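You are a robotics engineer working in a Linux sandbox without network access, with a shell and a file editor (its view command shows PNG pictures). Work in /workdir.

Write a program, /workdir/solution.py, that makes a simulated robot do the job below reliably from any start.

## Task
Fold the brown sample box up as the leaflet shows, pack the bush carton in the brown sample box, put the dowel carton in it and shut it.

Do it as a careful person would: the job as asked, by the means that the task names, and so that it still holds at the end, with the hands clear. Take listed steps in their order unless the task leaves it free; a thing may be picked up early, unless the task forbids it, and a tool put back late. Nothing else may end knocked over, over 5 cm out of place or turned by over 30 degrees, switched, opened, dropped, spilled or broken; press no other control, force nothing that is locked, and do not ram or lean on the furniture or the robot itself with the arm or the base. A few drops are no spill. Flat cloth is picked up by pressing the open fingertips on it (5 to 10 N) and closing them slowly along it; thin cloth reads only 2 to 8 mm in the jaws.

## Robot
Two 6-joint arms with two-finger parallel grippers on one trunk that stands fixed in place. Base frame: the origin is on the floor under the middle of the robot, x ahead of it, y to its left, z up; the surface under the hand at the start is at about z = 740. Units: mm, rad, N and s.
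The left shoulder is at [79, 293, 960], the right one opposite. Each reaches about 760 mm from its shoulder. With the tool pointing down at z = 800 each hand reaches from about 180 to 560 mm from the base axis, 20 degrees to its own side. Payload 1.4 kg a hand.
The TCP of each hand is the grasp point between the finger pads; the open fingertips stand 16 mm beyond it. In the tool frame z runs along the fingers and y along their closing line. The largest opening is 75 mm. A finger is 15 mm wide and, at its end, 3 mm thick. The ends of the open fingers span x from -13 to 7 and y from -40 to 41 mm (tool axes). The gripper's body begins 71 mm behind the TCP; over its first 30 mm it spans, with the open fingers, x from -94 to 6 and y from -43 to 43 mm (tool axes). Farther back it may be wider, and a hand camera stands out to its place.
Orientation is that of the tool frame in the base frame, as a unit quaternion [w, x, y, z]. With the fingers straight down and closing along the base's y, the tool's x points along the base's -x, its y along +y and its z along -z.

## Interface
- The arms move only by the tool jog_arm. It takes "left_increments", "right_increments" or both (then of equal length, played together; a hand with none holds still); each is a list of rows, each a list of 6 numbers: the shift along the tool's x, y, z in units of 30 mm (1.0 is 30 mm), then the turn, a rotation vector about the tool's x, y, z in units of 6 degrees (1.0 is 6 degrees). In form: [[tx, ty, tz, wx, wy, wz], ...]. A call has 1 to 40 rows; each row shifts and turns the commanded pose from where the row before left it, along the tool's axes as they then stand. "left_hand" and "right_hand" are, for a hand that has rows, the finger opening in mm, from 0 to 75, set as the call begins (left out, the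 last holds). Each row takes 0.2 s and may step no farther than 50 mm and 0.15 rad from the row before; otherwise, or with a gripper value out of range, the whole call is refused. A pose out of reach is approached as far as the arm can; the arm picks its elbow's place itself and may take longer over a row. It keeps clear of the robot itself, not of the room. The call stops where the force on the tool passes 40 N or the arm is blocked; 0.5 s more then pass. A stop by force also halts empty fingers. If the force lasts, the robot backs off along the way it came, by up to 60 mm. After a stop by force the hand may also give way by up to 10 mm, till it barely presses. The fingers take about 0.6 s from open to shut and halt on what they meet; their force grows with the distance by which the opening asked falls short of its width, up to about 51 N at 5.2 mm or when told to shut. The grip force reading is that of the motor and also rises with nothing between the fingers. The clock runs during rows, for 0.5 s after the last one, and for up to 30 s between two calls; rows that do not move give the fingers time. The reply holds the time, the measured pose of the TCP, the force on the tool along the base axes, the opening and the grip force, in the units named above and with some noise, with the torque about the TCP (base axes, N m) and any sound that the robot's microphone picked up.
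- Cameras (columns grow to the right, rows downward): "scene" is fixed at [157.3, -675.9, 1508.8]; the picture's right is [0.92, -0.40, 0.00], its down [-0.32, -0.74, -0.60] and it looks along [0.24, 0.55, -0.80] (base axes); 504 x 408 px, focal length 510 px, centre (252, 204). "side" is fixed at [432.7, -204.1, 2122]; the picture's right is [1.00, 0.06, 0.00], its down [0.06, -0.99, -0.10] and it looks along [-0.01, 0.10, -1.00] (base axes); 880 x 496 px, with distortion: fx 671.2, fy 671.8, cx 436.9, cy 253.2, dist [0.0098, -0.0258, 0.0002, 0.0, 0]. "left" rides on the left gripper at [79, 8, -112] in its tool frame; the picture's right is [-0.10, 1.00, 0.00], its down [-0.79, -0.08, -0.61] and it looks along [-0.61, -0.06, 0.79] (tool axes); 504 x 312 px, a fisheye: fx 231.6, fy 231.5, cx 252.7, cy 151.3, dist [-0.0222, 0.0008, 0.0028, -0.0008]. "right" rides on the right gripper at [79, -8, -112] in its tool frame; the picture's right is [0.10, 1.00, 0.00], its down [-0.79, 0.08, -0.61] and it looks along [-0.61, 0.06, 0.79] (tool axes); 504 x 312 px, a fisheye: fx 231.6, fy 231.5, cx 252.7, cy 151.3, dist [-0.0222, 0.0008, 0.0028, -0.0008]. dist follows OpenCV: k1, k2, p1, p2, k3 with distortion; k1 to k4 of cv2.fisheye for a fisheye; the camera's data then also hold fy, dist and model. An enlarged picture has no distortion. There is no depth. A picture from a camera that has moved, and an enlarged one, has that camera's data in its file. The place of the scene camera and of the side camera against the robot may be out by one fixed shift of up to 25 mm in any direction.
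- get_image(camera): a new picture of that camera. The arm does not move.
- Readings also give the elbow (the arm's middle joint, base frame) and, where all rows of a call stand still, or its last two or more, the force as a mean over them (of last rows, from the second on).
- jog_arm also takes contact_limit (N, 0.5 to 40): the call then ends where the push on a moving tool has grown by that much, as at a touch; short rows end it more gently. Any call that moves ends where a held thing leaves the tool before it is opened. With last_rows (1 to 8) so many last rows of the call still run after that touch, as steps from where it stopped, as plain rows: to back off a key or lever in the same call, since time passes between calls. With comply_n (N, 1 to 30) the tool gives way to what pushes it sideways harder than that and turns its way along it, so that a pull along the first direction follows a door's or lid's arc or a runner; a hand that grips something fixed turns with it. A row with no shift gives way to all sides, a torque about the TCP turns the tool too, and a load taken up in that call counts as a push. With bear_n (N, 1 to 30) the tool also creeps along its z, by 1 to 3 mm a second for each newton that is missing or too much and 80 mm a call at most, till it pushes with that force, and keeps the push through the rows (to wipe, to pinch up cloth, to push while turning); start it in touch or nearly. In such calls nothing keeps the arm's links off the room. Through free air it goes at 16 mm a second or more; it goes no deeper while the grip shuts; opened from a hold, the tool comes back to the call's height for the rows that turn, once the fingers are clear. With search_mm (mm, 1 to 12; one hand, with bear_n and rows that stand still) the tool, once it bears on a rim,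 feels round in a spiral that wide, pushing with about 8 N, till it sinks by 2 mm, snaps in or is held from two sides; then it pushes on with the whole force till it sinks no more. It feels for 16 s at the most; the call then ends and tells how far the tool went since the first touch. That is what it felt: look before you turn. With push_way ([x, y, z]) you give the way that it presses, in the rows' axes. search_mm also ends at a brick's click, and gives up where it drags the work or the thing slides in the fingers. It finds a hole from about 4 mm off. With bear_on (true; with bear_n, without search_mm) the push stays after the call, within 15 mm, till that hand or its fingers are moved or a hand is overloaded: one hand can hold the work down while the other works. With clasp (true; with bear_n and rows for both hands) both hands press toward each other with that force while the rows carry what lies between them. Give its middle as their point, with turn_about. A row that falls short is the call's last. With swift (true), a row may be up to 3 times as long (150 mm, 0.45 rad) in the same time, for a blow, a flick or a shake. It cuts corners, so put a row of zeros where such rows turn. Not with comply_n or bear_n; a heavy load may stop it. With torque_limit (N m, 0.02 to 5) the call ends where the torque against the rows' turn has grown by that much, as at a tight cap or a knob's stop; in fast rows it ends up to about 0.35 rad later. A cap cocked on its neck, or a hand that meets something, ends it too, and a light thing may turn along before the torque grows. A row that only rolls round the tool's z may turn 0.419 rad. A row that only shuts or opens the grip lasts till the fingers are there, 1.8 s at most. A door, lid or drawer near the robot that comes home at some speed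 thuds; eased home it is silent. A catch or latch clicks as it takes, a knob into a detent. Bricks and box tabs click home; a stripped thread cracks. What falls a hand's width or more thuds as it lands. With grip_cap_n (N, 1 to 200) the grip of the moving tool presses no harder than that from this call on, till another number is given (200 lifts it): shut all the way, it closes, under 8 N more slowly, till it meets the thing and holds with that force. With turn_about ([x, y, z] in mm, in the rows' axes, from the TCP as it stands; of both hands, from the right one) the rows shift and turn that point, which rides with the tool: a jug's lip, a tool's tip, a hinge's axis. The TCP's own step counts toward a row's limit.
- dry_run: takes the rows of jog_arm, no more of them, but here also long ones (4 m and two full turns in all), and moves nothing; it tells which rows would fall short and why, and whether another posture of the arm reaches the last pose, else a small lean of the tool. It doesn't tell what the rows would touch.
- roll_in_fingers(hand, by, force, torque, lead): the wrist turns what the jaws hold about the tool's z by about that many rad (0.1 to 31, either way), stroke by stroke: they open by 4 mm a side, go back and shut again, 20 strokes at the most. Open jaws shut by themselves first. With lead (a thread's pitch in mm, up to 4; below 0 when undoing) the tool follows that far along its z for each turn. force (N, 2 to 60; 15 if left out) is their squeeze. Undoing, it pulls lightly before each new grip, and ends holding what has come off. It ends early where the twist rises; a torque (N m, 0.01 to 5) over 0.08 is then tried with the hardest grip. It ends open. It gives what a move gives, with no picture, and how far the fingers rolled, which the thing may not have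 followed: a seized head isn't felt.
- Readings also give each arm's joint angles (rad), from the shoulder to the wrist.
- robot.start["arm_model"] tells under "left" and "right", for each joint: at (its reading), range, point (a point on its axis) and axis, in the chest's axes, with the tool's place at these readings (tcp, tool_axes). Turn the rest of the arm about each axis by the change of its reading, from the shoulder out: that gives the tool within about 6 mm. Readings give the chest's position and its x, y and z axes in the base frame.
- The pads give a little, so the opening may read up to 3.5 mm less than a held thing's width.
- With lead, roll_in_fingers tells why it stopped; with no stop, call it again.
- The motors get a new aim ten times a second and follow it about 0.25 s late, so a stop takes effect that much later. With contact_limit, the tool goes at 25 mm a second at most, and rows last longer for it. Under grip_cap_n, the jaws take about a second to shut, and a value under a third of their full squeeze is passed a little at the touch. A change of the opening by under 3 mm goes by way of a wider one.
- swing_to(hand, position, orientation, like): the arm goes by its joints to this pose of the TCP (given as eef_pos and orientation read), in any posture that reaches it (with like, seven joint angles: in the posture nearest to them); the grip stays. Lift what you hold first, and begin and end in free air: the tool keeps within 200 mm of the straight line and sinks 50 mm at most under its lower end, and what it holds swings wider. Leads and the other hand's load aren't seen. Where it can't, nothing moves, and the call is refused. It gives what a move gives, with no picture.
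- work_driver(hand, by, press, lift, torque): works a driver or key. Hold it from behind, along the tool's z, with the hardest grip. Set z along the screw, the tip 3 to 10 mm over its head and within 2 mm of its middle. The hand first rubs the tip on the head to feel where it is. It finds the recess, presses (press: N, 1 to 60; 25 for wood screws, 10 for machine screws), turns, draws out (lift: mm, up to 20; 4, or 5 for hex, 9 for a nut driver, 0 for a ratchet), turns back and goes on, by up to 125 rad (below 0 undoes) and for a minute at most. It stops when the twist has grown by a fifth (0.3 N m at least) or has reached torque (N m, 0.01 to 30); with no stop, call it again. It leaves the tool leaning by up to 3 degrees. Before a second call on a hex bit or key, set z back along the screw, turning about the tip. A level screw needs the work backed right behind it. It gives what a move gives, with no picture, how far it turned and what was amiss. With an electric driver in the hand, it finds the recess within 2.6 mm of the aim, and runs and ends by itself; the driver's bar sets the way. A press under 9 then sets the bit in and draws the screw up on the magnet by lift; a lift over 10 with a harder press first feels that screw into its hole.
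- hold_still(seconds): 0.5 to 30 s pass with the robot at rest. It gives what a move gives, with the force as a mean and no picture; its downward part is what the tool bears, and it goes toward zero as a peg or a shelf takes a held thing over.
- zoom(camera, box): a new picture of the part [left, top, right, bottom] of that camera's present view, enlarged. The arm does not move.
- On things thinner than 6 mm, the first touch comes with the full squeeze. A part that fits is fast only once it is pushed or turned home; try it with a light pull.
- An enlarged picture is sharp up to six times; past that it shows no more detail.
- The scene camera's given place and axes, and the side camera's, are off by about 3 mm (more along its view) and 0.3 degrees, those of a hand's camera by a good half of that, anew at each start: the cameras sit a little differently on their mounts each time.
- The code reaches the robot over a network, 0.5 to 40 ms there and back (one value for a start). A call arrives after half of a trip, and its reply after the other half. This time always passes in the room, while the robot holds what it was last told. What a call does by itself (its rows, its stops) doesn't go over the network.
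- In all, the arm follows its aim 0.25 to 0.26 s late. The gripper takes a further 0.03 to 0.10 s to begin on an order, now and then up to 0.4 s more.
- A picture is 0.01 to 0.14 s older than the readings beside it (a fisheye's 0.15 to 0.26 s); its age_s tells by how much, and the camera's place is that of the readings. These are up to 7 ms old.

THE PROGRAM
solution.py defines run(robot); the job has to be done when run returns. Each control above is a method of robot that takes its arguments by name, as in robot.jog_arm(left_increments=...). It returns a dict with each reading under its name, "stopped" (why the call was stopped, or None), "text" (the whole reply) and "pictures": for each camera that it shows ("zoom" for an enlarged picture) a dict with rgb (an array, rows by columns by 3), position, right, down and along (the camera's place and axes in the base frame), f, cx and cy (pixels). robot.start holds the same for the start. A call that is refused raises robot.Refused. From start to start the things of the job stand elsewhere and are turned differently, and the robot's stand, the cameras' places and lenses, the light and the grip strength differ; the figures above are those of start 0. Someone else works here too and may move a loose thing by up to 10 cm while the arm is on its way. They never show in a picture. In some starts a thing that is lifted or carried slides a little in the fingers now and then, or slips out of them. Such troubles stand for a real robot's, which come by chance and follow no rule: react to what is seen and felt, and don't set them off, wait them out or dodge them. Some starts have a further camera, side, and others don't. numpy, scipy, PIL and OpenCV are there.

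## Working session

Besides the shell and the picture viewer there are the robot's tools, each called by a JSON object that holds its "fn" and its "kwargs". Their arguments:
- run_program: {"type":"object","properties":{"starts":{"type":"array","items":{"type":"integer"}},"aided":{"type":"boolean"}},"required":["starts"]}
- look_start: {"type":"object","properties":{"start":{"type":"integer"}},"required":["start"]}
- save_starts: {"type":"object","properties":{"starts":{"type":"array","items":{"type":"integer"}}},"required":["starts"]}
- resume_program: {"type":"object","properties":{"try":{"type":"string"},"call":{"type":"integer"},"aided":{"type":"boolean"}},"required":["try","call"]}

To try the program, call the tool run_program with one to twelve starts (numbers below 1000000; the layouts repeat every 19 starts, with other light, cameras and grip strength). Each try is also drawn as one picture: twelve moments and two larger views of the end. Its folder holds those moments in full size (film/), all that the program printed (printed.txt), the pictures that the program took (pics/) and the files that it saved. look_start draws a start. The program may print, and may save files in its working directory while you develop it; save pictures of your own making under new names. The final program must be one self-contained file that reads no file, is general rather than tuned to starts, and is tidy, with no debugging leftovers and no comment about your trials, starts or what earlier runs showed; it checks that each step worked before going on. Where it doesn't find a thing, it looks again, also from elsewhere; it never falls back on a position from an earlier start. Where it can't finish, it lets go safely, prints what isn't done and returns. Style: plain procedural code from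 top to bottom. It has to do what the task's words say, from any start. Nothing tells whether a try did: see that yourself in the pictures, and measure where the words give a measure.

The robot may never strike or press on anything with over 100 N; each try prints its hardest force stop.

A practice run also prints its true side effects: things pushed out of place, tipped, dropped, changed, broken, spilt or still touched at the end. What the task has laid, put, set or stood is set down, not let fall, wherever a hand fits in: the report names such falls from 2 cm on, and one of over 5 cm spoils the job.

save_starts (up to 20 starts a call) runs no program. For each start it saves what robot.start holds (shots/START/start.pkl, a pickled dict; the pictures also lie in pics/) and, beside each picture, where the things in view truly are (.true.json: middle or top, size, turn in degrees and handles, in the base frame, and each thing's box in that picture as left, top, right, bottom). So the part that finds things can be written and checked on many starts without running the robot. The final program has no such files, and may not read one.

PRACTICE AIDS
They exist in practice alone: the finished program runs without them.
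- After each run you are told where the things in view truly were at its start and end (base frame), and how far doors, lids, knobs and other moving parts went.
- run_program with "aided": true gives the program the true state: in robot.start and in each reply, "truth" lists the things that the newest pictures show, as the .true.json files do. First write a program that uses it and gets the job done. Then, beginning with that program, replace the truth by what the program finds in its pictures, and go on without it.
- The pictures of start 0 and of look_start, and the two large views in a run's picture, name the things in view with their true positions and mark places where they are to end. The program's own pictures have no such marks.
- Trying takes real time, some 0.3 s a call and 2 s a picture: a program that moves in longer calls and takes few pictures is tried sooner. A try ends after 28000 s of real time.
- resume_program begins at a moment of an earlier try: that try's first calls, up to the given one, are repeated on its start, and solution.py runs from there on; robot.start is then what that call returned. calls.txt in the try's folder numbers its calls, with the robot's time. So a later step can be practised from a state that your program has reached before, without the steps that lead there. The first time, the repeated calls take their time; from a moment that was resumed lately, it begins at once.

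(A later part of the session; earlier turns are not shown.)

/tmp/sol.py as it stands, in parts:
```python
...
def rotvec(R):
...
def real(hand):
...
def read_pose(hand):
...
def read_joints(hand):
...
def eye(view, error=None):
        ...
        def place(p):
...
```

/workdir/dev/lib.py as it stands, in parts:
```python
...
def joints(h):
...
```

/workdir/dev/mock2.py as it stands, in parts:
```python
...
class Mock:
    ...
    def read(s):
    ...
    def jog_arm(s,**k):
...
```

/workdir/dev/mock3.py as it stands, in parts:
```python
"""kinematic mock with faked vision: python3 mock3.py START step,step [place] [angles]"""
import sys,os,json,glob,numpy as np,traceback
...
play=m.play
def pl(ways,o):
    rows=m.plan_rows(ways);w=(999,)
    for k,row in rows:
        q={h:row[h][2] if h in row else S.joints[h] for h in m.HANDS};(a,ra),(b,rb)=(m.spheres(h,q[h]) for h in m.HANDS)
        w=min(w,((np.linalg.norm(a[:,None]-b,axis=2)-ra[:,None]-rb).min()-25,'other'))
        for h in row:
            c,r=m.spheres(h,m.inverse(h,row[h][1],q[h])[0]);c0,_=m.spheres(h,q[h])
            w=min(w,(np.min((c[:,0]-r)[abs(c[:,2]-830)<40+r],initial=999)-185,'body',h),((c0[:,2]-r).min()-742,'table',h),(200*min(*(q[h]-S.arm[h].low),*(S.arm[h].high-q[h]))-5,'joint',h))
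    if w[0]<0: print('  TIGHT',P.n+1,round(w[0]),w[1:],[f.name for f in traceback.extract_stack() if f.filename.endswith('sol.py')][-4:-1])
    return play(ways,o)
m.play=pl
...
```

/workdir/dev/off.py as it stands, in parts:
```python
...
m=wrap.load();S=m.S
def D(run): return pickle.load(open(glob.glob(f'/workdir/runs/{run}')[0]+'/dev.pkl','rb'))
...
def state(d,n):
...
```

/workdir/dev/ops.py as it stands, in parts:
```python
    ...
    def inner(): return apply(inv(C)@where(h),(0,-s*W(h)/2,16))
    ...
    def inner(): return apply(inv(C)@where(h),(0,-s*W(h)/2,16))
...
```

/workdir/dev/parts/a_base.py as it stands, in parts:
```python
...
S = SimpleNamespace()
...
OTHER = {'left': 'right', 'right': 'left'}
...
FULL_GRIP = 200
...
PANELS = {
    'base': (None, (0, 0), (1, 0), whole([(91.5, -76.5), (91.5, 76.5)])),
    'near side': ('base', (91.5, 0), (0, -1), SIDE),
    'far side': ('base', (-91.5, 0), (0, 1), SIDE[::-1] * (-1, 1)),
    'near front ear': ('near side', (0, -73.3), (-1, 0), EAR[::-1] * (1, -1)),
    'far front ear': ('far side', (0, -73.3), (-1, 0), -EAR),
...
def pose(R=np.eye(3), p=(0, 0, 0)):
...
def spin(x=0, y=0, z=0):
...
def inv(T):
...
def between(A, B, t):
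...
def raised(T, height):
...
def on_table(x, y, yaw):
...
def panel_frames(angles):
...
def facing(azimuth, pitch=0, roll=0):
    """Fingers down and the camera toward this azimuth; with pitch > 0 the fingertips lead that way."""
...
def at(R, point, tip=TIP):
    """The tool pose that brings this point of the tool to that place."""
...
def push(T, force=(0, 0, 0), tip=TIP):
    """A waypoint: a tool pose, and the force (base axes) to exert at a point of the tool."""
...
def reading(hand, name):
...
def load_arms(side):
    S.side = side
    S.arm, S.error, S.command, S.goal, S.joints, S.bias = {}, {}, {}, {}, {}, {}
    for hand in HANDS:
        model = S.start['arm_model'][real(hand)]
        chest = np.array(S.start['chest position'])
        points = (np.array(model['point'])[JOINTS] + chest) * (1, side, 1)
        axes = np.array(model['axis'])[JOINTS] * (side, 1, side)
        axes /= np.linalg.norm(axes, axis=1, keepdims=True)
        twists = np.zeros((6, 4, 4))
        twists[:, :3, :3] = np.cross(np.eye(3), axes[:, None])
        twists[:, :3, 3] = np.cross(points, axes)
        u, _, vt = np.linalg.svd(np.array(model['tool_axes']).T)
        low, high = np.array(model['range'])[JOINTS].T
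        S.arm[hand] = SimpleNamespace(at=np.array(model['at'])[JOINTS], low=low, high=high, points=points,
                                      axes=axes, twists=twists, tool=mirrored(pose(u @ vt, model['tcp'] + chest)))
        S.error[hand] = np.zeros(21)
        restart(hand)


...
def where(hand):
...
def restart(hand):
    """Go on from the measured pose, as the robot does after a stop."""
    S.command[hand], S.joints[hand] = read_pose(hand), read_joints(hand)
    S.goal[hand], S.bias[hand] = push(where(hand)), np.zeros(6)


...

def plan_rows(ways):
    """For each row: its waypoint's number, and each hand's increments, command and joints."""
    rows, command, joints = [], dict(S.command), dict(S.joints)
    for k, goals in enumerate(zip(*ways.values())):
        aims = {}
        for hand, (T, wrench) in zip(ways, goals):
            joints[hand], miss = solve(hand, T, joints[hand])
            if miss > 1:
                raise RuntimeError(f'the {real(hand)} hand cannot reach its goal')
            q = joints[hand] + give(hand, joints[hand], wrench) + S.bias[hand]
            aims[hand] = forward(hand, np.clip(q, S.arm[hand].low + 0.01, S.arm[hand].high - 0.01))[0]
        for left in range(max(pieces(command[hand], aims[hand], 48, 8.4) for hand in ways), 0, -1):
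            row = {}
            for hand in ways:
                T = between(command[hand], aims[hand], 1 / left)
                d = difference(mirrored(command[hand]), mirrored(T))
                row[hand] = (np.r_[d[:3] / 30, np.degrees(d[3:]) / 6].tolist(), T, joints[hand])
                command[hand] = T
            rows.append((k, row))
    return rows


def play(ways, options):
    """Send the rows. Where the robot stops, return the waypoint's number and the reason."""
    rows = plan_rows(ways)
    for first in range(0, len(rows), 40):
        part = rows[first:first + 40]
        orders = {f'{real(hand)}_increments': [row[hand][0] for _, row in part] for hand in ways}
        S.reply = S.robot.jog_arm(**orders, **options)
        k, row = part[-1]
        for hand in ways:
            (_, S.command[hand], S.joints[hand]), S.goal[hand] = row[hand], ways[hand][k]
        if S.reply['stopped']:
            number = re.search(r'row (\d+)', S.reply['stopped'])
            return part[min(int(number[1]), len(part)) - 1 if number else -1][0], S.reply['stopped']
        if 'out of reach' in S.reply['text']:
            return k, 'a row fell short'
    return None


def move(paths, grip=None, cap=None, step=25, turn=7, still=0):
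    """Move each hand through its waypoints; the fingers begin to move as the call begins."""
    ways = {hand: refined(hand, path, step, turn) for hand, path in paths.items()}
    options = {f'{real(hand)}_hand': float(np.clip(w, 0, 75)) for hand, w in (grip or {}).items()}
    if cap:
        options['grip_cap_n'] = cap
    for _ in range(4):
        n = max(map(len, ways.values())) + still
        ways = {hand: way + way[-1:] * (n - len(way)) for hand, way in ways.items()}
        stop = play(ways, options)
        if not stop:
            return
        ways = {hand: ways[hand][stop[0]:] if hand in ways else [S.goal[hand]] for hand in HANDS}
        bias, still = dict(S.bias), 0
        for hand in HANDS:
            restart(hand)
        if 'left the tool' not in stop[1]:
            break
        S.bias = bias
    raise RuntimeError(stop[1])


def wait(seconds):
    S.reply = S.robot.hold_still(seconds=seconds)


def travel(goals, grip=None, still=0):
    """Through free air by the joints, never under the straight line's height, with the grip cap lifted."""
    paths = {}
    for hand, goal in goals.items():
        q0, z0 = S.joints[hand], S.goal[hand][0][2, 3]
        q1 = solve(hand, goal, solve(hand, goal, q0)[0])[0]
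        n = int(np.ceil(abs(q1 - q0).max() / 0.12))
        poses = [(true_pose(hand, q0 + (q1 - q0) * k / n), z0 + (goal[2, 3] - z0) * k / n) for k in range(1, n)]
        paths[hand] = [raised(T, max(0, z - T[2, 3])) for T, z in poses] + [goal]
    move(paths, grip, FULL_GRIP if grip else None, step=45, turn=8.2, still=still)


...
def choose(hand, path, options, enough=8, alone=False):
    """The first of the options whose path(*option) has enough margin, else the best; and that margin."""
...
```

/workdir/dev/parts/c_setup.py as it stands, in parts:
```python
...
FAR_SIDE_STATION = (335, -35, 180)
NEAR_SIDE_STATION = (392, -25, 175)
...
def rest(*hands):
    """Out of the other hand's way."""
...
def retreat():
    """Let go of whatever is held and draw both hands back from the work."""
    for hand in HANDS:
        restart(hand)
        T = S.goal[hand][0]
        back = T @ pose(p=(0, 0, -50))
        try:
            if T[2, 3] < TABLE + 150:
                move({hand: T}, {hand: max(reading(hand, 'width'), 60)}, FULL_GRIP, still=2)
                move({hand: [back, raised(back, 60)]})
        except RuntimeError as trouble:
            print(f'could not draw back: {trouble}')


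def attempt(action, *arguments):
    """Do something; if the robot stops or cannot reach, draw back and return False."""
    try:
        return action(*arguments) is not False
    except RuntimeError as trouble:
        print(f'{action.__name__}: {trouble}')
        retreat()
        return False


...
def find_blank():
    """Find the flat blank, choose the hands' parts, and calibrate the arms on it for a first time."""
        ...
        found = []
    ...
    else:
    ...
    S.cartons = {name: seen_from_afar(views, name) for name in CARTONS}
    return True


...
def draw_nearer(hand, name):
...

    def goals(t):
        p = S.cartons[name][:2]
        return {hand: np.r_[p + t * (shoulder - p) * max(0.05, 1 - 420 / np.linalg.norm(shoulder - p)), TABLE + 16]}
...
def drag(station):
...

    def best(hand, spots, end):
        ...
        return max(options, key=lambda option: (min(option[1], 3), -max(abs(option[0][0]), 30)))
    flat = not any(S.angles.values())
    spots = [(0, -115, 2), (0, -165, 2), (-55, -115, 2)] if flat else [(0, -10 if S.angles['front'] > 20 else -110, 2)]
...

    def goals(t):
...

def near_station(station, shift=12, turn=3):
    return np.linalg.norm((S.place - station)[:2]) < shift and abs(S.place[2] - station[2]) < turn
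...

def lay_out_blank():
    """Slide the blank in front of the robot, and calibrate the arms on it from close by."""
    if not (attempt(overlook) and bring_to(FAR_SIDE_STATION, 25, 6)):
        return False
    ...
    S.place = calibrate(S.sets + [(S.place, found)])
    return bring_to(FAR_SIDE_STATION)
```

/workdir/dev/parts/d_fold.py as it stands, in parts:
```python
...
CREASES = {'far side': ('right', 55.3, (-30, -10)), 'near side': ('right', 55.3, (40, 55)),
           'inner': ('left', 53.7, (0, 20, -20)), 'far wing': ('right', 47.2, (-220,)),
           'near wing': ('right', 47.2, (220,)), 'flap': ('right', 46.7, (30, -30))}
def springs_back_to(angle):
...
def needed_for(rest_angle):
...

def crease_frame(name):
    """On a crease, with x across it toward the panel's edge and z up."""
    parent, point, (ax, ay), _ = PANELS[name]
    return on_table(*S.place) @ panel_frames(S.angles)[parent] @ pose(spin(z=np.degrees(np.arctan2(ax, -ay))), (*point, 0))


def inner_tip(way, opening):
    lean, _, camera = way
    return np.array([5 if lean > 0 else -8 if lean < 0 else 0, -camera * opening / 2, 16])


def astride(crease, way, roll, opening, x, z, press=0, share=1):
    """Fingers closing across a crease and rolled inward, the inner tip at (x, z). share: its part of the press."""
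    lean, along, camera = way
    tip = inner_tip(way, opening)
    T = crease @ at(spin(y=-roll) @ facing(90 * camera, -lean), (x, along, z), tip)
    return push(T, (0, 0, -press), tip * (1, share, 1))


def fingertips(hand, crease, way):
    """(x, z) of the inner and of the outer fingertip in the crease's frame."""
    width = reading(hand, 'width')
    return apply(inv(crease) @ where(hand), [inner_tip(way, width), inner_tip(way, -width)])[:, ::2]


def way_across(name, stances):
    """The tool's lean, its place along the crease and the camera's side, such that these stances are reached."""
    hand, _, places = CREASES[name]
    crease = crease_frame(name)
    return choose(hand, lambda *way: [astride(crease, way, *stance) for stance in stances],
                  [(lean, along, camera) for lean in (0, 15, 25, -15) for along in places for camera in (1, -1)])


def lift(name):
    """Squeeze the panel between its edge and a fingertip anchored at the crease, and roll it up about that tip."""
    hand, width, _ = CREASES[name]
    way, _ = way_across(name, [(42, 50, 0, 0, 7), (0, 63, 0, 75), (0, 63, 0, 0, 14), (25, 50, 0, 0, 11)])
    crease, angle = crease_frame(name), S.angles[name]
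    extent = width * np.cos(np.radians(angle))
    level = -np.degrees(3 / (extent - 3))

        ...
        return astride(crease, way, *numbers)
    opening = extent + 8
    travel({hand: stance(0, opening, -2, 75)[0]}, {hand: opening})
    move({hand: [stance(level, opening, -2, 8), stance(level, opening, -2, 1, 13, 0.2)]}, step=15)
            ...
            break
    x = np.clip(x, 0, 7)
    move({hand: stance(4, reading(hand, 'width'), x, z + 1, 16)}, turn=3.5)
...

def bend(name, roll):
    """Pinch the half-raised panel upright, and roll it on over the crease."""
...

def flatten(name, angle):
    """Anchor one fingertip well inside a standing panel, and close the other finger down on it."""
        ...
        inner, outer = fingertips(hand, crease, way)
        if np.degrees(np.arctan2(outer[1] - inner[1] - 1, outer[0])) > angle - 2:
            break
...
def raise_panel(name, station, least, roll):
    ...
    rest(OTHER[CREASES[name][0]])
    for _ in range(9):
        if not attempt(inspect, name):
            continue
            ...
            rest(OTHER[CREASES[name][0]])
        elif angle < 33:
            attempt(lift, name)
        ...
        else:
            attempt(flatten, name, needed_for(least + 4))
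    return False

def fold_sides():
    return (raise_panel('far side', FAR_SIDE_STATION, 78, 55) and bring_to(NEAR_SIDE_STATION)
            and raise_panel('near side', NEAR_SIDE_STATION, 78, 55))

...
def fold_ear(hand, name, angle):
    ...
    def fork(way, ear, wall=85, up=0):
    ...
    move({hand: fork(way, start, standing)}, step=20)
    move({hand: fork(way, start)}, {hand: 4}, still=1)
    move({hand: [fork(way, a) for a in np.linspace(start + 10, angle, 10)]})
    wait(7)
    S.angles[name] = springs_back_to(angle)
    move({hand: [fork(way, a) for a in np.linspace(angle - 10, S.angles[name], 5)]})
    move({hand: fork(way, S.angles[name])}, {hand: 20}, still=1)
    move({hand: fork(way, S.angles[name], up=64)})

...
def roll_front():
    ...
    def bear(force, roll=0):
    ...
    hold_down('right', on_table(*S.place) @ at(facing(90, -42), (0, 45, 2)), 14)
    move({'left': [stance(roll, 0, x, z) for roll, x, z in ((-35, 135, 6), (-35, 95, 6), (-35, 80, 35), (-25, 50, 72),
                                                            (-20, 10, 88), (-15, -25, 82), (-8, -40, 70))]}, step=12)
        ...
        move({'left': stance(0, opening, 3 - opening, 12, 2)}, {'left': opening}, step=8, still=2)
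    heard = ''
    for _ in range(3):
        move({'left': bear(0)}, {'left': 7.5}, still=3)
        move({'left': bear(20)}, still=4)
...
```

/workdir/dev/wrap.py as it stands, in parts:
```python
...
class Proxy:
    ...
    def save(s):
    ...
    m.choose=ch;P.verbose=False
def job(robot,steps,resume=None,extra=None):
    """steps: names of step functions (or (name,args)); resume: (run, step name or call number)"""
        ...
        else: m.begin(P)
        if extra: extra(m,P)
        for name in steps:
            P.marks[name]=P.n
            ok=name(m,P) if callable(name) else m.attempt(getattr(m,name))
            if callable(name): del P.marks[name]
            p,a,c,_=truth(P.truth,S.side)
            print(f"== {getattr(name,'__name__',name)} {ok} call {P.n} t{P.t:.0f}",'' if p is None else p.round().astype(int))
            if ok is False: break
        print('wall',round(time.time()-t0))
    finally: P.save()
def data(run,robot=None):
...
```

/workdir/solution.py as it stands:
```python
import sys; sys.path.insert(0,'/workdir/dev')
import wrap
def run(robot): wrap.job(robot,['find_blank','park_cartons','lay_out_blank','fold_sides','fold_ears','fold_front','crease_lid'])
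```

```bash
cd /workdir/dev; python3 tr.py 064_start9 349 356; echo; python3 tr.py 064_start9 408 443;  echo; python3 tr.py 064_start2 81 94; python3 tr.py 064_start7 158 172
```

```text
349 hold_down r [ 6 48  4] w0 G41 F19  [370 -23 177]  
350 roll_front l [ 57 -40  81] w0 G41 F9 nside:80 fside:81 nfear:87 ffear:88 fron:81 top:11 inne:70   
351 roll_front l [ 56 -38  71][  57 -110   68] w72 G0 F5 nfear:81 ffear:82 fron:57 top:2 inne:40   
352 roll_front l [ 57 -43  54][  57 -115   57] w72 G1 F5 fron:50 inne:43   
353 roll_front l [ 59 -56  58][  57 -107   62] w51 G4 F11 fron:59 inne:34   
354 roll_front l [ 59 -69  41][  57 -120   48] w51 G4 F10 fron:40 top:6 inne:55   
355 roll_front l [ 58 -96  31][  57 -129   36] w33 G52 F12 nside:70 nfear:52 ffear:80 fron:26 top:8 inne:63   
356 roll_front l [ 61 -91  32][  60 -126   37] w35 G6 F14 fside:83 nfear:54 ffear:85 inne:66   

408 travel r [ 2 44 72] w0 G38 F4  [365 -35 177]  
409 hold_down r [ 6 48  4] w0 G37 F21    
410 roll_front l [ 55 -46  81] w0 G41 F4 nside:70 nfear:99 ffear:93 fron:91 top:6 inne:54   
411 roll_front l [ 55 -31  78][  55 -103   73] w72 G0 F8 nside:73 nfear:102 ffear:97 top:9 inne:63   
412 roll_front l [ 55 -29  75][  57 -101   72] w72 G0 F8 inne:66   
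413 roll_front l [ 55 -29  72][ 57 -79  70] w50 G0 F7 nfear:104 inne:69   
414 roll_front l [ 55 -28  69][ 56 -78  67] w50 G0 F13 nside:75 inne:72   
415 roll_front l [ 55 -47  65] w0 G37 F17 nside:76 nfear:107 ffear:99 inne:77   
416 roll_front l [ 55 -43  66][ 55 -51  65] w8 G0 F14 fside:78 nfear:101 ffear:90 fron:88 inne:81   
417 roll_front l [ 59 -41  60][ 60 -48  59] w7 G0 F30 nside:80 nfear:107 ffear:95 fron:91 inne:84   
418 roll_front l [ 59 -40  60][ 60 -47  59] w7 G0 F30 top:11   
419 roll_front l [ 59 -41  61][ 60 -48  59] w7 G0 F31 nside:82 fside:80 inne:87   
420 roll_front l [ 59 -40  58][ 60 -47  58] w8 G0 F30 inne:90   
421 roll_front l [ 59 -41  59][ 60 -48  57] w7 G0 F29 nside:84 inne:92   
422 roll_front l [ 59 -41  58][ 60 -48  56] w7 G0 F29 inne:94   
423 roll_front l [ 58 -35  55][ 59 -50  53] w16 G0 F11 fside:82 nfear:90 ffear:90 fron:90 inne:109   
424 roll_front l [ 59 -42  52][ 59 -49  51] w7 G0 F9 inne:112   
425 roll_front l [ 62 -43  42][ 63 -50  41] w7 G0 F25 fside:84 top:23 inne:114   
426 roll_front l [ 62 -43  40][ 63 -50  40] w7 G0 F24 top:26   
427 roll_front l [ 62 -45  41][ 63 -51  40] w7 G0 F26 nside:85   
428 roll_front l [ 62 -45  37][ 63 -52  37] w7 G0 F24 top:30   
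429 roll_front l [ 62 -45  40][ 62 -52  39] w7 G0 F25 inne:111   
430 roll_front l [ 62 -45  39][ 62 -52  38] w7 G0 F25    
431 roll_front l [ 60 -37  41][ 60 -52  39] w15 G0 F7 inne:116   
432 roll_front l [ 59 -45  38][ 60 -51  38] w6 G0 F7 fside:86 top:28 inne:118   
433 roll_front l [ 61 -46  35][ 62 -52  35] w6 G0 F25    
434 roll_front l [ 61 -47  34][ 61 -53  34] w6 G0 F24 top:30   
435 roll_front l [ 61 -46  36][ 61 -52  35] w6 G0 F27 inne:115   
436 roll_front l [ 61 -48  33][ 61 -54  33] w6 G0 F24 inne:121   
437 roll_front l [ 61 -46  36][ 61 -52  35] w6 G0 F25 inne:115   
438 roll_front l [ 61 -46  35][ 61 -53  35] w6 G0 F25    
439 roll_front l [ 59 -36  39][ 59 -52  37] w16 G0 F9 inne:116 [365 -33 178]  
440 roll_front l [57  4 46][ 58 -55  38] w60 G0 F9 nside:87 top:28 inne:119 [366 -31 177]  
441 roll_front l [ 53 -29  93][ 54 -87  77] w60 G0 F1 nside:82 fside:83 nfear:82 ffear:83 fron:54 top:16 inne:75 [368 -29 176]  
442 lift_off r [ 5 43 69] w0 G37 F3 fron:52   
443 travel r [ 70 353 170] w0 G37 F3    

81 travel r [-153   30   77][-90  29  77] w63 G0 F10  [337 -31 182]  
82 lift r [-149   30    1][-87  30   5] w62 G0 F15    
83 lift r [-148   30    2][-95  30   4] w53 G0 F13    
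84 lift r [-148   30    2][-97  30   4] w51 G2 F13    
85 lift r [-147   30    2][-99  30   4] w48 G6 F13    
86 lift r [-148   27   11][-101   26    8] w48 G7 F17 fside:6   
87 lift r [-142   30   13][-95  30   5] w48 G19 F15 fside:12   
88 lift r [-140   30   23][-95  30   6] w48 G18 F14 fside:23   
89 lift r [-133   30   27][-95  30   5] w44 G0 F11 fside:5   
90 lift r [-127   30   31][-96  30   5] w40 G0 F12  [339 -31 182]  
91 lift    
92 lift r [-148   31   54][-97  30   6] w70 G0 F3    
93 lift r [-147   30   81][-77  30  81] w70 G0 F12 fside:7   
94 travel r [-97  31  88][-172   31   88] w75 G0 F10    
158 travel r [89 52 77][144  52  77] w55 G0 F2  [383 -29 177]  
159 lift r [91 53  3][146  53   0] w55 G0 F16    
160 lift r [95 54  3][139  54   1] w45 G2 F13  [380 -29 177]  
161 lift r [96 54  3][138  54   1] w42 G4 F12 nside:37   
162 lift r [93 56  6][134  57   7] w41 G1 F3 nside:43 [382 -30 177]  stopped in row 3 (right hand): the held thing left the tool;
163 lift l [ 119 -351  173] w0 G41 F4 r [94 55  3][136  55   5] w42 G4 F18    
164 lift r [91 63  4][133  63   7] w42 G0 F6 nside:46 [381 -35 177]  stopped in row 2 (right hand): the held thing left the tool;
165 lift l [ 119 -351  174] w0 G41 F2 r [94 60  4][131  60  10] w37 G5 F14 nside:55   
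166 lift r [92 67  5][130  67  13] w38 G1 F5 nside:58 [380 -39 177]  stopped in row 3 (right hand): the held thing left the tool;
167 lift l [ 119 -352  173] w0 G41 F1 r [94 61  4][126  61  15] w34 G4 F13 nside:71   
168 lift r [91 54  3][119  54  19] w32 G0 F9 nside:84 [381 -33 176]  
169 lift r [92 54  4][114  54  22] w29 G2 F11 nside:97   
170 lift    
171 lift r [92 54  5][144  54  53] w70 G0 F6 nside:54   
172 lift r [78 50 77][148  50  77] w70 G0 F7    
```

```bash
cd /workdir/dev; cat > t7.py <<'E'
from off import *
for run in ('064_start2','064_start7','064_start9','064_start15'):
    d=D(run);E={h:[] for h in m.HANDS};prev={}
    for l in d['log']:
        if l['name']=='jog_arm' and l['n'] in d['hist'] and 'travel' in l['stack'] and not l['r']['stopped']:
            state(d,l['n'])
            for h in m.HANDS:
                if m.real(h)+'_increments' in l['args']:
                    E[h].append(np.r_[m.read_pose(h)[:3,3]-S.command[h][:3,3],np.degrees(m.read_joints(h)-S.joints[h])])
    for h in E:
        e=np.array(E[h]);print(run,h,len(e),'mean',e.mean(0).round(1),'sd',e.std(0).round(1),'max',abs(e).max(0).round(1))
    print({h:np.r_[np.degrees(S.error[h][:6]),S.error[h][6:9]].round(1) for h in m.HANDS})
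E
python3 t7.py
```

```text
064_start2 left 63 mean [-1.8  1.  -4.1 -0.1  0.6  0.3 -0.3 -0.5  0. ] sd [7.5 4.7 7.9 0.5 1.3 0.8 1.4 0.8 0.6] max [35.9 22.7 37.9  1.1  6.6  2.7  4.9  4.5  1.6]
064_start2 right 67 mean [ 0.2  0.   0.3  0.   0.1 -0.2  0.2  0.   0. ] sd [1.5 1.6 1.7 0.2 0.5 0.6 0.4 0.2 0.3] max [4.3 4.3 3.9 0.8 1.2 1.4 1.2 0.6 0.6]
{'left': array([-0.8,  0.1, -0.7,  1.4, -1.5, -1.9,  2.6, -2.1, -2.9]), 'right': array([ -0.4,  -0.3,  -0.9,  -3.8,  -1.6,   4.5, -20.5,  -9.8,  -1.6])}
064_start7 left 75 mean [-0.2  0.7 -3.5  0.1  0.4  0.5 -0.6  0.1 -0.3] sd [3.7 2.6 5.6 0.4 1.1 1.  1.2 1.3 0.7] max [11.5  8.8 17.   1.3  3.   5.   3.5  3.9  2.7]
064_start7 right 75 mean [-0.4  0.3 -0.6 -0.   0.   0.1 -0.1 -0.2  0. ] sd [1.1 1.7 2.  0.3 0.6 0.7 1.  0.6 0.3] max [3.8 4.8 8.6 0.9 2.1 3.  3.3 1.8 0.5]
{'left': array([-0.1, -0.1, -0.6,  1.6,  1. , -2. ,  2.7, -2.3, -3.8]), 'right': array([ 0.1, -0.1, -0.5, -0.6, -0.4,  1.8, -5.8, -7. , -1.3])}
064_start9 left 63 mean [-0.2  0.2 -0.4  0.   0.   0.1 -0.   0.   0.2] sd [1.7 1.4 1.7 0.3 0.5 0.6 0.4 0.2 0.3] max [4.3 3.1 6.  0.8 1.2 2.1 1.  0.5 1.4]
064_start9 right 67 mean [ 0.1  1.1 -1.9  0.1  0.1  0.4 -0.7 -0.2  0. ] sd [1.7 1.7 3.  0.3 0.7 1.  1.5 0.4 0.4] max [ 4.6  5.1 13.4  0.7  2.3  3.8  4.   1.9  1.1]
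{'left': array([ -0. ,  -0.2,  -0.7,  -2. ,  -0.2,  -1.2, -11.5,   4. ,  -1.6]), 'right': array([ 0.1, -0.3, -0.2,  0.9,  0.9, -3.5,  0.2,  3.4, -3. ])}
064_start15 left 25 mean [ 1.   0.1  0.9  0.  -0.2  0.1 -0.2  0.1 -0.2] sd [1.2 0.8 1.5 0.2 0.4 0.4 0.3 0.3 0.2] max [3.2 1.5 4.4 0.4 1.  0.8 0.9 0.8 0.6]
064_start15 right 51 mean [-1.8 -1.4 -2.4 -0.1  0.   0.6 -0.3 -0.1 -0.1] sd [1.8 1.7 4.2 0.2 0.8 0.8 0.8 0.6 0.4] max [ 5.   4.2 10.6  0.7  2.1  3.2  1.6  1.3  0.8]
{'left': array([ 0.2, -0.8,  0.1, -0.1,  1.6,  0.4, -0.7, -2.6, -2.2]), 'right': array([  0.5,  -0.8,  -0.4,  -2.4,   2.2,   0.3, -14.6,  -0.6,  -2.1])}
```

```bash
cd /workdir/dev; cat > t7.py <<'E'
from off import *
import sys
for run,h,a,b in (('064_start15','right',100,200),('064_start9','right',150,260),('064_start7','left',230,330)):
    d=D(run);print(run,h)
    for l in d['log']:
        if l['name']=='jog_arm' and l['n'] in d['hist'] and a<=l['n']<=b:
            if l['r']['stopped']: print(l['n'],'STOP',l['r']['stopped'][:60]);continue
            if 'travel' in l['stack'] and m.real(h)+'_increments' in l['args'] if state(d,l['n']) is None else 0:
                R=m.read_pose(h);C=S.command[h]
                print(l['n'],(R[:3,3]-C[:3,3]).round(1),np.degrees(m.rotvec(R[:3,:3]@C[:3,:3].T)).round(1))
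E
python3 t7.py; grep -rn "dry_run" ../runs/*/solution.py | head -3; grep -h "row" ../runs/00[0-9]*/printed.txt | sort | uniq | head -8 | cut -c1-300
```

```text
064_start15 right
100 [-4.9 -4.1  0.5] [-1.2  0.2 -0.2]
102 [-3.9 -4.2  0.3] [-0.4  0.3 -0.1]
114 [-4.8 -3.9 -5.3] [-1.4  0.8 -0.3]
116 [-3.5 -3.5  0.6] [-0.5 -0.1  0.2]
120 STOP stopped in row 3 (left hand): the held thing left the tool; 
129 [ -0.5  -0.7 -10.5] [ 0.2  0.8 -0.1]
131 [ 0.7  1.  -6.6] [0.9 0.6 0.4]
143 [ -0.8   1.  -10.5] [0.2 0.7 0.2]
145 [-1.2  0.6 -6.5] [0.8 0.6 0.4]
153 [-0.1 -0.2 -9.9] [0.7 0.7 0.2]
155 [ -1.2   0.6 -10.6] [ 0.6  1.3 -0.1]
165 [ 0.3 -0.8 -9.8] [0.1 0.8 0.5]
167 [-0.5  1.6 -9.1] [0.3 0.8 0.2]
174 [ 0.2 -2.5 -5.6] [ 0.7  0.6 -0.1]
176 [-0.6  1.2 -9.7] [0.4 1.  0.2]
183 [ 0.5 -2.5 -5.8] [0.8 0.6 0. ]
186 [-1.4 -0.4 -6.7] [ 0.5  1.  -0.3]
188 [-0.8  0.6 -6.4] [0.2 0.9 0.1]
199 [-1.2 -2.  -5.7] [0.8 0.6 0.3]
064_start9 right
151 [ 1.8  2.9 -2.1] [0.2 0.3 0. ]
158 [ 0.1 -0.   1.7] [ 0.2 -0.1  0. ]
161 [ 0.1  1.5 -0.5] [-0.2  0.3 -0.5]
163 [-2.2  1.6  1.6] [ 0.2  0.1 -0. ]
174 [ 1.3  1.7 -0.1] [0.4 0.1 0.3]
176 [-2.2  1.3  1.7] [ 0.3  0.1 -0.1]
187 [ 1.4  2.3 -1.6] [0.5 0.3 0.1]
189 [-1.3  0.8  0.5] [ 0.1  0.2 -0.1]
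194 STOP stopped in row 2 (right hand): the held thing left the tool;
197 STOP stopped in row 3 (right hand): the held thing left the tool;
199 STOP stopped in row 3 (right hand): the held thing left the tool;
204 [ 3.6  4.1 -6.1] [ 1.7 -1.4  0.2]
206 [ 3.   3.8 -5.8] [ 1.  -1.4 -0.2]
214 [ 2.9  3.6 -2.9] [ 1.6 -1.8 -0.1]
216 [ 3.1  5.1 -7.2] [ 1.2 -1.  -0.1]
223 [-0.9 -1.1 -4. ] [ 1.3 -1.7  0.3]
226 [ 1.3  4.3 -1.9] [ 1.4 -1.8  0.1]
230 [ 1.6  4.7 -6.3] [ 1.3 -1.3  0.4]
239 [ 0.9  3.  -3.4] [ 1.3 -1.8 -0.3]
243 [2.7 3.8 0.6] [ 1.5 -1.9  0.4]
252 [ 2.5  1.8 -6.4] [ 1.  -1.1 -0.4]
254 [  2.3   1.2 -13.4] [ 1.4 -1.7  0.5]
257 [ 3.6  3.8 -4.5] [ 1.6 -1.5 -0.2]
064_start7 left
239 [-1.9  1.7 -6.9] [0.4 1.4 0.3]
241 [-1.8  3.7 -2. ] [0.2 1.3 0.3]
253 [-2.1  1.1 -7.7] [0.5 1.8 0.2]
255 [-2.8  2.2 -2.3] [ 0.4  1.4 -0.1]
266 [-2.1  1.6 -7.2] [0.6 1.7 0.1]
268 [-4.1  4.  -3.6] [0.5 1.9 0.1]
279 [-2.5  0.8 -7.3] [0.3 1.6 0. ]
282 [-2.7  2.2 -5.3] [0.3 1.6 0.1]
286 [-4.3  2.3 -3.3] [ 0.2  2.2 -0.2]
289 STOP stopped in row 3 (left hand): the held thing left the tool; 
296 [1.8 0.3 2.2] [-0.  -0.5  0.3]
300 [ 0.4 -0.2  2.8] [ 0.  -0.7 -0.4]
303 STOP stopped in row 7 (left hand): the held thing left the tool; 
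310 [ 1.5 -0.6 -1.2] [-0.2  0.1 -0.1]
312 [ 1.5 -0.2  1.5] [ 0.3 -0.6 -0.7]
../runs/003_start0/solution.py:19:    t0=time.time(); r=robot.dry_run(right_increments=[[0,0,1,0,0,0]]*10); print(time.time()-t0,r)
../runs/005_start0/solution.py:14:        d=robot.dry_run(right_increments=rows(S.cmd['right'],densify(S.cmd['right'],[T],40,0.14)))
../runs/009_start0/solution.py:26:        t=robot.dry_run(**{h+'_increments':rows(S.cmd[h],P[h]) for h in H})['text']
   [20] ['right hand out of reach, approached as far as the arm can: row 1 (row 1: the arm would meet the other arm; short by 3.0 mm and 0.0 rad)']
   [2] ['left hand out of reach, approached as far as the arm can: row 10 (row 10: the arm would meet the other arm; short by 3.0 mm and 0.017 rad)']
0.3979043960571289 {'stopped': None, 'text': "right hand would fall short: row 5, 6, 7, 8, 9, 10 (row 5: the arm would meet the robot's body; short by 8.0 mm and 0.0 rad; another posture of the arm reaches the last pose)", 'right hand would fall short': "row 5, 6, 7, 8, 9, 10 (row 5: the arm would m
9 right hand would fall short: row 6 (row 6: joint 4 at its end (1 is at the shoulder); short by 9.0 mm and 0.052 rad; no clear posture reaches the last
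[{'name': 'brown sample box', 'centre': [363.0, -188.0, 741.0], 'size': [183.0, 153.0, 3.0], 'yaw': 159.0, 'tilt': 0, 'foot_top_z': [740.0, 743.0]}, {'name': 'bush carton', 'centre': [588.0, 42.0, 748.0], 'size': [85.0, 48.0, 17.0], 'yaw': -2.0, 'tilt': 0, 'foot_top_z': [740.0, 757.0]}, {'name': 'br
every row is in reach
left hand would fall short: row 29 (row 29: the arm would meet the other arm; short by 3.0 mm and 0.0 rad; another posture of the arm reaches the last pose)
left hand would fall short: row 36 (row 36: the arm would meet the other arm; short by 3.0 mm and 0.0 rad; another posture of the arm reaches the last pose)
```

```bash
cd /workdir/dev; python3 - <<'E'
def sub(p,pairs):
    s=open(p).read()
    for a,b in pairs:
        assert a in s,(p,a)
        s=s.replace(a,b)
    open(p,'w').write(s)
def cut(p,a,b,new):
    s=open(p).read();i=s.index(a);j=s.index(b,i) if b else len(s)
    open(p,'w').write(s[:i]+new+s[j:])
A='parts/a_base.py';C='parts/c_setup.py';F='parts/d_fold.py'
sub(A,[("S.arm, S.error, S.command, S.goal, S.joints, S.bias = {}, {}, {}, {}, {}, {}","S.arm, S.error, S.command, S.goal, S.joints, S.bias, S.settled = ({} for _ in range(7))"),
("S.goal[hand], S.bias[hand] = push(where(hand)), np.zeros(6)\n","""S.goal[hand], S.bias[hand], S.settled[hand] = push(where(hand)), np.zeros(6), 0


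def settle(hand):
    \"\"\"The robot's commanded pose is not told, but in free air the readings scatter round it.\"\"\"
    S.settled[hand] += 1
    S.command[hand] = between(S.command[hand], read_pose(hand), max(1 / S.settled[hand], 0.15))
"""),
("def plan_rows(ways):","def plan_rows(ways, slack):"),("if miss > 1:\n                raise","if miss > slack:\n                raise"),
("def play(ways, options):","def play(ways, options, slack):"),("rows = plan_rows(ways)","rows = plan_rows(ways, slack)"),
("turn=7, still=0):","turn=7, still=0, slack=3):"),("stop = play(ways, options)","stop = play(ways, options, slack)"),
("def wait(seconds):","""def fingers(hand, width, cap=None):
    \"\"\"Open or shut the fingers with the arms at rest.\"\"\"
    orders = {f'{real(hand)}_increments': [[0] * 6], f'{real(hand)}_hand': float(np.clip(width, 0, 75))}
    S.reply = S.robot.jog_arm(**orders, **({'grip_cap_n': cap} if cap else {}))
    if S.reply['stopped']:
        raise RuntimeError(S.reply['stopped'])


def wait(seconds):"""),
("step=45, turn=8.2, still=still)\n","step=45, turn=8.2, still=still, slack=12)\n    for hand in goals:\n        settle(hand)\n"),
])
sub(C,[("""                move({hand: T}, {hand: max(reading(hand, 'width'), 60)}, FULL_GRIP, still=2)
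                move({hand: [back, raised(back, 60)]})""","""                fingers(hand, max(reading(hand, 'width'), 60), FULL_GRIP)
                move({hand: [back, raised(back, 60)]}, slack=100)"""),
("            print(f'could not draw back: {trouble}')","            print(f'could not draw back: {trouble}')\n            restart(hand)"),
("        return action(*arguments) is not False\n","        outcome = action(*arguments)\n        return outcome is None or bool(outcome)\n"),
])
cut(C,"    flat = not any(S.angles.values())","    def goals(t):\n        box","""    plans = {'left': best('left', [(0, -115, 2), (0, -165, 2), (-55, -115, 2)], goal),
             'right': best('right', [(0, 230, 2), (0, 180, 2), (-55, 180, 2)], goal)}
    for hand, (way, spare, _) in plans.items():
        if spare < 0 or way[0] > 40:
            goal = on_table(station[0] + 20, station[1] - (80 if hand == 'left' else -10), S.place[2])
            plans = {OTHER[hand]: best(OTHER[hand], [(0, 50, 2), (0, 0, 2), (0, 100, 2)], goal)}
            rest(hand)
            break

""")
cut(C,"def near_station(","def lay_out_blank",'''def crease_frame(name):
    """On a crease, with x across it toward the panel's edge and z up."""
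    parent, point, (ax, ay), _ = PANELS[name]
    frame = pose(spin(z=np.degrees(np.arctan2(ax, -ay))), (*point, 0))
    return on_table(*S.place) @ panel_frames(S.angles)[parent] @ frame


def inner_tip(way, opening):
    lean, _, camera = way
    return np.array([5 if lean > 0 else -8 if lean < 0 else 0, -camera * opening / 2, 16])


def astride(crease, way, roll, opening, x, z, press=0, share=1):
    """Fingers closing across a crease and rolled inward, the inner tip at (x, z); share is its part of the press.
    A way is the tool's lean toward its camera, its place along the crease, and the side its camera is on."""
    lean, along, camera = way
    tip = inner_tip(way, opening)
    T = crease @ at(spin(y=-roll) @ facing(90 * camera, -lean), (x, along, z), tip)
    return push(T, (0, 0, -press), tip * (1, share, 1))


def carry(station):
    """Pinch a standing side and slide the box to a station."""
    shift = on_table(*station) @ inv(on_table(*S.place))

    def pinch(name, way, z, moved=np.eye(4)):
        tilt = 90 - S.angles[name]
        return astride(moved @ crease_frame(name), way, -tilt, 0, 28 * np.tan(np.radians(tilt)), z)
    options = [(name, (lean, along, camera)) for lean in (0, 15, -15, 30, -30) for name in ('near side', 'far side')
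               if S.angles[name] > 65 for along, camera in ((-25, 1), (-25, -1), (25, 1), (25, -1))]
    plans = {hand: choose(hand, lambda *option: [pinch(*option, z, moved) for moved in (np.eye(4), shift) for z in (30, 90)],
                          options, alone=True) for hand in ('right', 'left')}
    hand = max(plans, key=lambda hand: min(plans[hand][1], 5))
    option = plans[hand][0]
    rest(OTHER[hand])
    travel({hand: pinch(*option, 90)[0]}, {hand: 45})
    move({hand: pinch(*option, 30)}, step=18)
    fingers(hand, 0, 20)
    move({hand: pinch(*option, 30, shift)}, step=10, turn=2.5, still=1)
    fingers(hand, 45, FULL_GRIP)
    move({hand: pinch(*option, 90, shift)})
    S.place = np.array(station, float)


def near_station(station, shift, turn):
    return np.linalg.norm((S.place - station)[:2]) < shift and abs(S.place[2] - station[2]) < turn


def bring_to(station, shift=12, turn=3):
    for _ in range(5):
        if near_station(station, shift, turn):
            return True
        attempt(carry if S.angles['far side'] > 65 else drag, station)
        attempt(overlook)
    return near_station(station, shift, turn)


''')
sub(C,[("    return bring_to(FAR_SIDE_STATION)","    return True"),("bring_to(FAR_SIDE_STATION, 25, 6)","bring_to(FAR_SIDE_STATION, 18, 5)")])
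cut(F,"def crease_frame(","def fingertips(","")
cut(F,"    opening = extent + 8\n","    x = np.clip(x, 0, 7)","""    travel({hand: stance(0, extent + 8, -3, 75)[0]}, {hand: extent + 8})
    move({hand: [stance(level, extent + 8, -3, 8), stance(level, extent + 8, -3, 2, 13, 0.2)]}, step=15)
    z = fingertips(hand, crease, way)[0, 1] + 0.5
    for opening in extent - 2 - 3.2 * np.arange(4):
        fingers(hand, opening)
        x = fingertips(hand, crease, way)[0, 0]
        if reading(hand, 'gripper_force') > 3 and x > 0.5:
            break
""")
cut(F,"def bend(","def flatten(",'''def bend(name, most):
    """Pinch the half-raised panel upright, and roll it on over the crease as far as the arm can."""
    hand, width, _ = CREASES[name]
    crease, extent = crease_frame(name), width * np.cos(np.radians(S.angles[name]))

    def pinch(roll, depth, press=0):
        return roll, 0, -depth * np.sin(np.radians(roll)), 1.5 + depth * np.cos(np.radians(roll)), press
    for roll in most - np.arange(0, 20, 5):
        way, spare = way_across(name, [pinch(roll, 17, 6), (0, 0, extent / 2, 80), pinch(0, 15, 2), pinch(roll / 2, 16, 3)])
        if spare > -8:
            break

    def stance(*numbers):
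        return astride(crease, way, *numbers)
    travel({hand: stance(0, 0, extent / 2 + 1, 82)[0]}, {hand: extent + 22})
    move({hand: stance(0, 0, extent / 2 + 1, 16.5)}, step=15)
    move({hand: stance(*pinch(0, 15, 2))}, {hand: 0}, 15, step=5, still=4)
    move({hand: [stance(*pinch(roll / 2, 16, 3)), stance(*pinch(roll, 17, 6))]}, {hand: 0}, 25, turn=4.5)
    wait(7)
    S.angles[name] = max(S.angles[name], springs_back_to(85 + roll))
    back = min(S.angles[name] - 87, -3)
    move({hand: stance(*pinch(max(back, -15), 16, 1))}, turn=6)
    fingers(hand, 45 - back, FULL_GRIP)
    move({hand: stance(0, 0, -back / 2, 85)})


''')
sub(F,[("outer[1] - inner[1] - 1, outer[0])) > angle - 2","outer[1] - inner[1] + 3, outer[0])) > angle - 2"),
("""    for _ in range(9):
        if not attempt(inspect""","""    aim = least + 4
    for _ in range(10):
        if not attempt(inspect"""),("elif angle < 33:","elif angle < 30:"),
("            attempt(flatten, name, needed_for(least + 4))\n","            attempt(flatten, name, needed_for(aim))\n            aim += 3\n"),
("'far side', FAR_SIDE_STATION, 78, 55","'far side', FAR_SIDE_STATION, 79, 55"),("'near side', NEAR_SIDE_STATION, 78, 55","'near side', NEAR_SIDE_STATION, 79, 45"),
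("""    move({hand: fork(way, start)}, {hand: 4}, still=1)
""","""    fingers(hand, 4)
"""),
("""np.linspace(angle - 10, S.angles[name], 5)]})
    move({hand: fork(way, S.angles[name])}, {hand: 20}, still=1)
""","""np.linspace(angle - 10, S.angles[name], 5)]}, {hand: 12})
    fingers(hand, 20)
"""),
])
cut(F,"    move({'left': [stance(roll, 0, x, z)","    heard = ''","""    move({'left': [stance(roll, 0, x, z) for roll, x, z in ((-35, 135, 6), (-35, 95, 6), (-35, 80, 35), (-25, 50, 70),
                                                            (-20, 15, 82), (-15, -14, 80))]}, step=12)
    move({'left': stance(-15, 60, -14, 80)}, {'left': 60}, step=10, still=1)
    move({'left': stance(-45, 60, -17, 80)}, turn=5)
    move({'left': stance(-48, 43, -26, 76)}, {'left': 43}, step=4)
    move({'left': [stance(-r, 43, 2 - 43 * np.cos(np.radians(r)), 42 + 43 * np.sin(np.radians(r))) for r in (36, 24, 12, 0)]},
         turn=4)
    move({'left': stance(0, 43, -40, 28, 4)}, step=8, still=1)
    for opening in (34, 30, 27, 27, 27):
        move({'left': stance(0, 10, -8.5, 13, 3)}, {'left': 0}, step=8, still=4)
        if not 12 < reading('left', 'width') < 32:
            break
        move({'left': stance(0, opening, 3 - opening, 12, 2)}, {'left': opening}, step=8, still=2)
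""")
sub(F,[("""    for _ in range(3):
        move({'left': bear(0)}""","""    for _ in range(3 if 6 < reading('left', 'width') < 12 else 0):
        move({'left': bear(0)}""")])
sub('mock3.py',[("def pl(ways,o):\n    rows=m.plan_rows(ways)","def pl(ways,o,sl):\n    rows=m.plan_rows(ways,sl)"),("return play(ways,o)","return play(ways,o,sl)")])
sub('wrap.py',[("def job(robot,steps,resume=None,extra=None):","class Abort(Exception): pass\ndef job(robot,steps,resume=None,extra=None,fails=2):"),
("        if extra: extra(m,P)\n","""        if extra: extra(m,P)
        rt=m.retreat;cnt=[0]
        def retreat():
            cnt[0]+=1
            if cnt[0]>fails: raise Abort()
            rt()
        m.retreat=retreat
"""),("    finally: P.save()","    except Abort: print('ABORT',P.n)\n    finally: P.save()")])
E
for i in 1 15; do python3 mock3.py $i fold_sides,fold_ears,fold_front,crease_lid "(335,-35,180)" 2>&1 | awk '!/way_across/ || $NF<8'; done | head -100
```

```text
  choose way_across r (-15, -30, -1) 3
  choose carry r ('far side', (15, -25, -1)) 24
  choose carry l ('far side', (30, 25, 1)) 16
1 fold_sides True t 160 calls 102 [392. -25. 175.]
  choose carry r ('near side', (0, -25, 1)) 23
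  choose carry l ('near side', (0, -25, -1)) 18
  choose fold l (32, -35) 30
  choose fold_ear r (-1, 0) 11
  choose fold l (32, -35) 30
  choose fold_ear r (1, 10) 25
  choose fold r (22, 35) 9
  choose fold_ear l (-1, 0) 36
  choose fold r (22, 35) 9
  choose fold_ear l (1, 20) 32
1 fold_ears True t 351 calls 195 [362. -25. 177.]
1 fold_front True t 387 calls 210 [362. -25. 177.]
  choose way_across r (-15, -220, -1) 1
  choose carry r ('near side', (0, -25, 1)) 36
  choose carry l ('near side', (0, -25, -1)) 32
  choose carry r ('near side', (0, -25, 1)) 49
  choose carry l ('near side', (0, -25, -1)) 45
1 crease_lid True t 630 calls 361 [375. -20. 177.]
  choose way_across r (-15, -30, -1) 2
  choose carry r ('far side', (15, -25, -1)) 24
  choose carry l ('far side', (30, 25, 1)) 16
15 fold_sides True t 160 calls 102 [392. -25. 175.]
  choose carry r ('near side', (0, -25, 1)) 23
  choose carry l ('near side', (0, -25, -1)) 18
  choose fold l (32, -35) 30
  choose fold_ear r (-1, 0) 11
  choose fold l (32, -35) 30
  choose fold_ear r (1, 10) 25
  choose fold r (22, 35) 9
  choose fold_ear l (-1, 0) 36
  choose fold r (22, 35) 9
  choose fold_ear l (1, 20) 32
15 fold_ears True t 351 calls 195 [362. -25. 177.]
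15 fold_front True t 387 calls 210 [362. -25. 177.]
  choose way_across r (-15, -220, -1) 1
  choose carry r ('near side', (0, -25, 1)) 36
  choose carry l ('near side', (0, -25, -1)) 32
  choose carry r ('near side', (0, -25, 1)) 49
  choose carry l ('near side', (0, -25, -1)) 45
15 crease_lid True t 630 calls 361 [375. -20. 177.]
```

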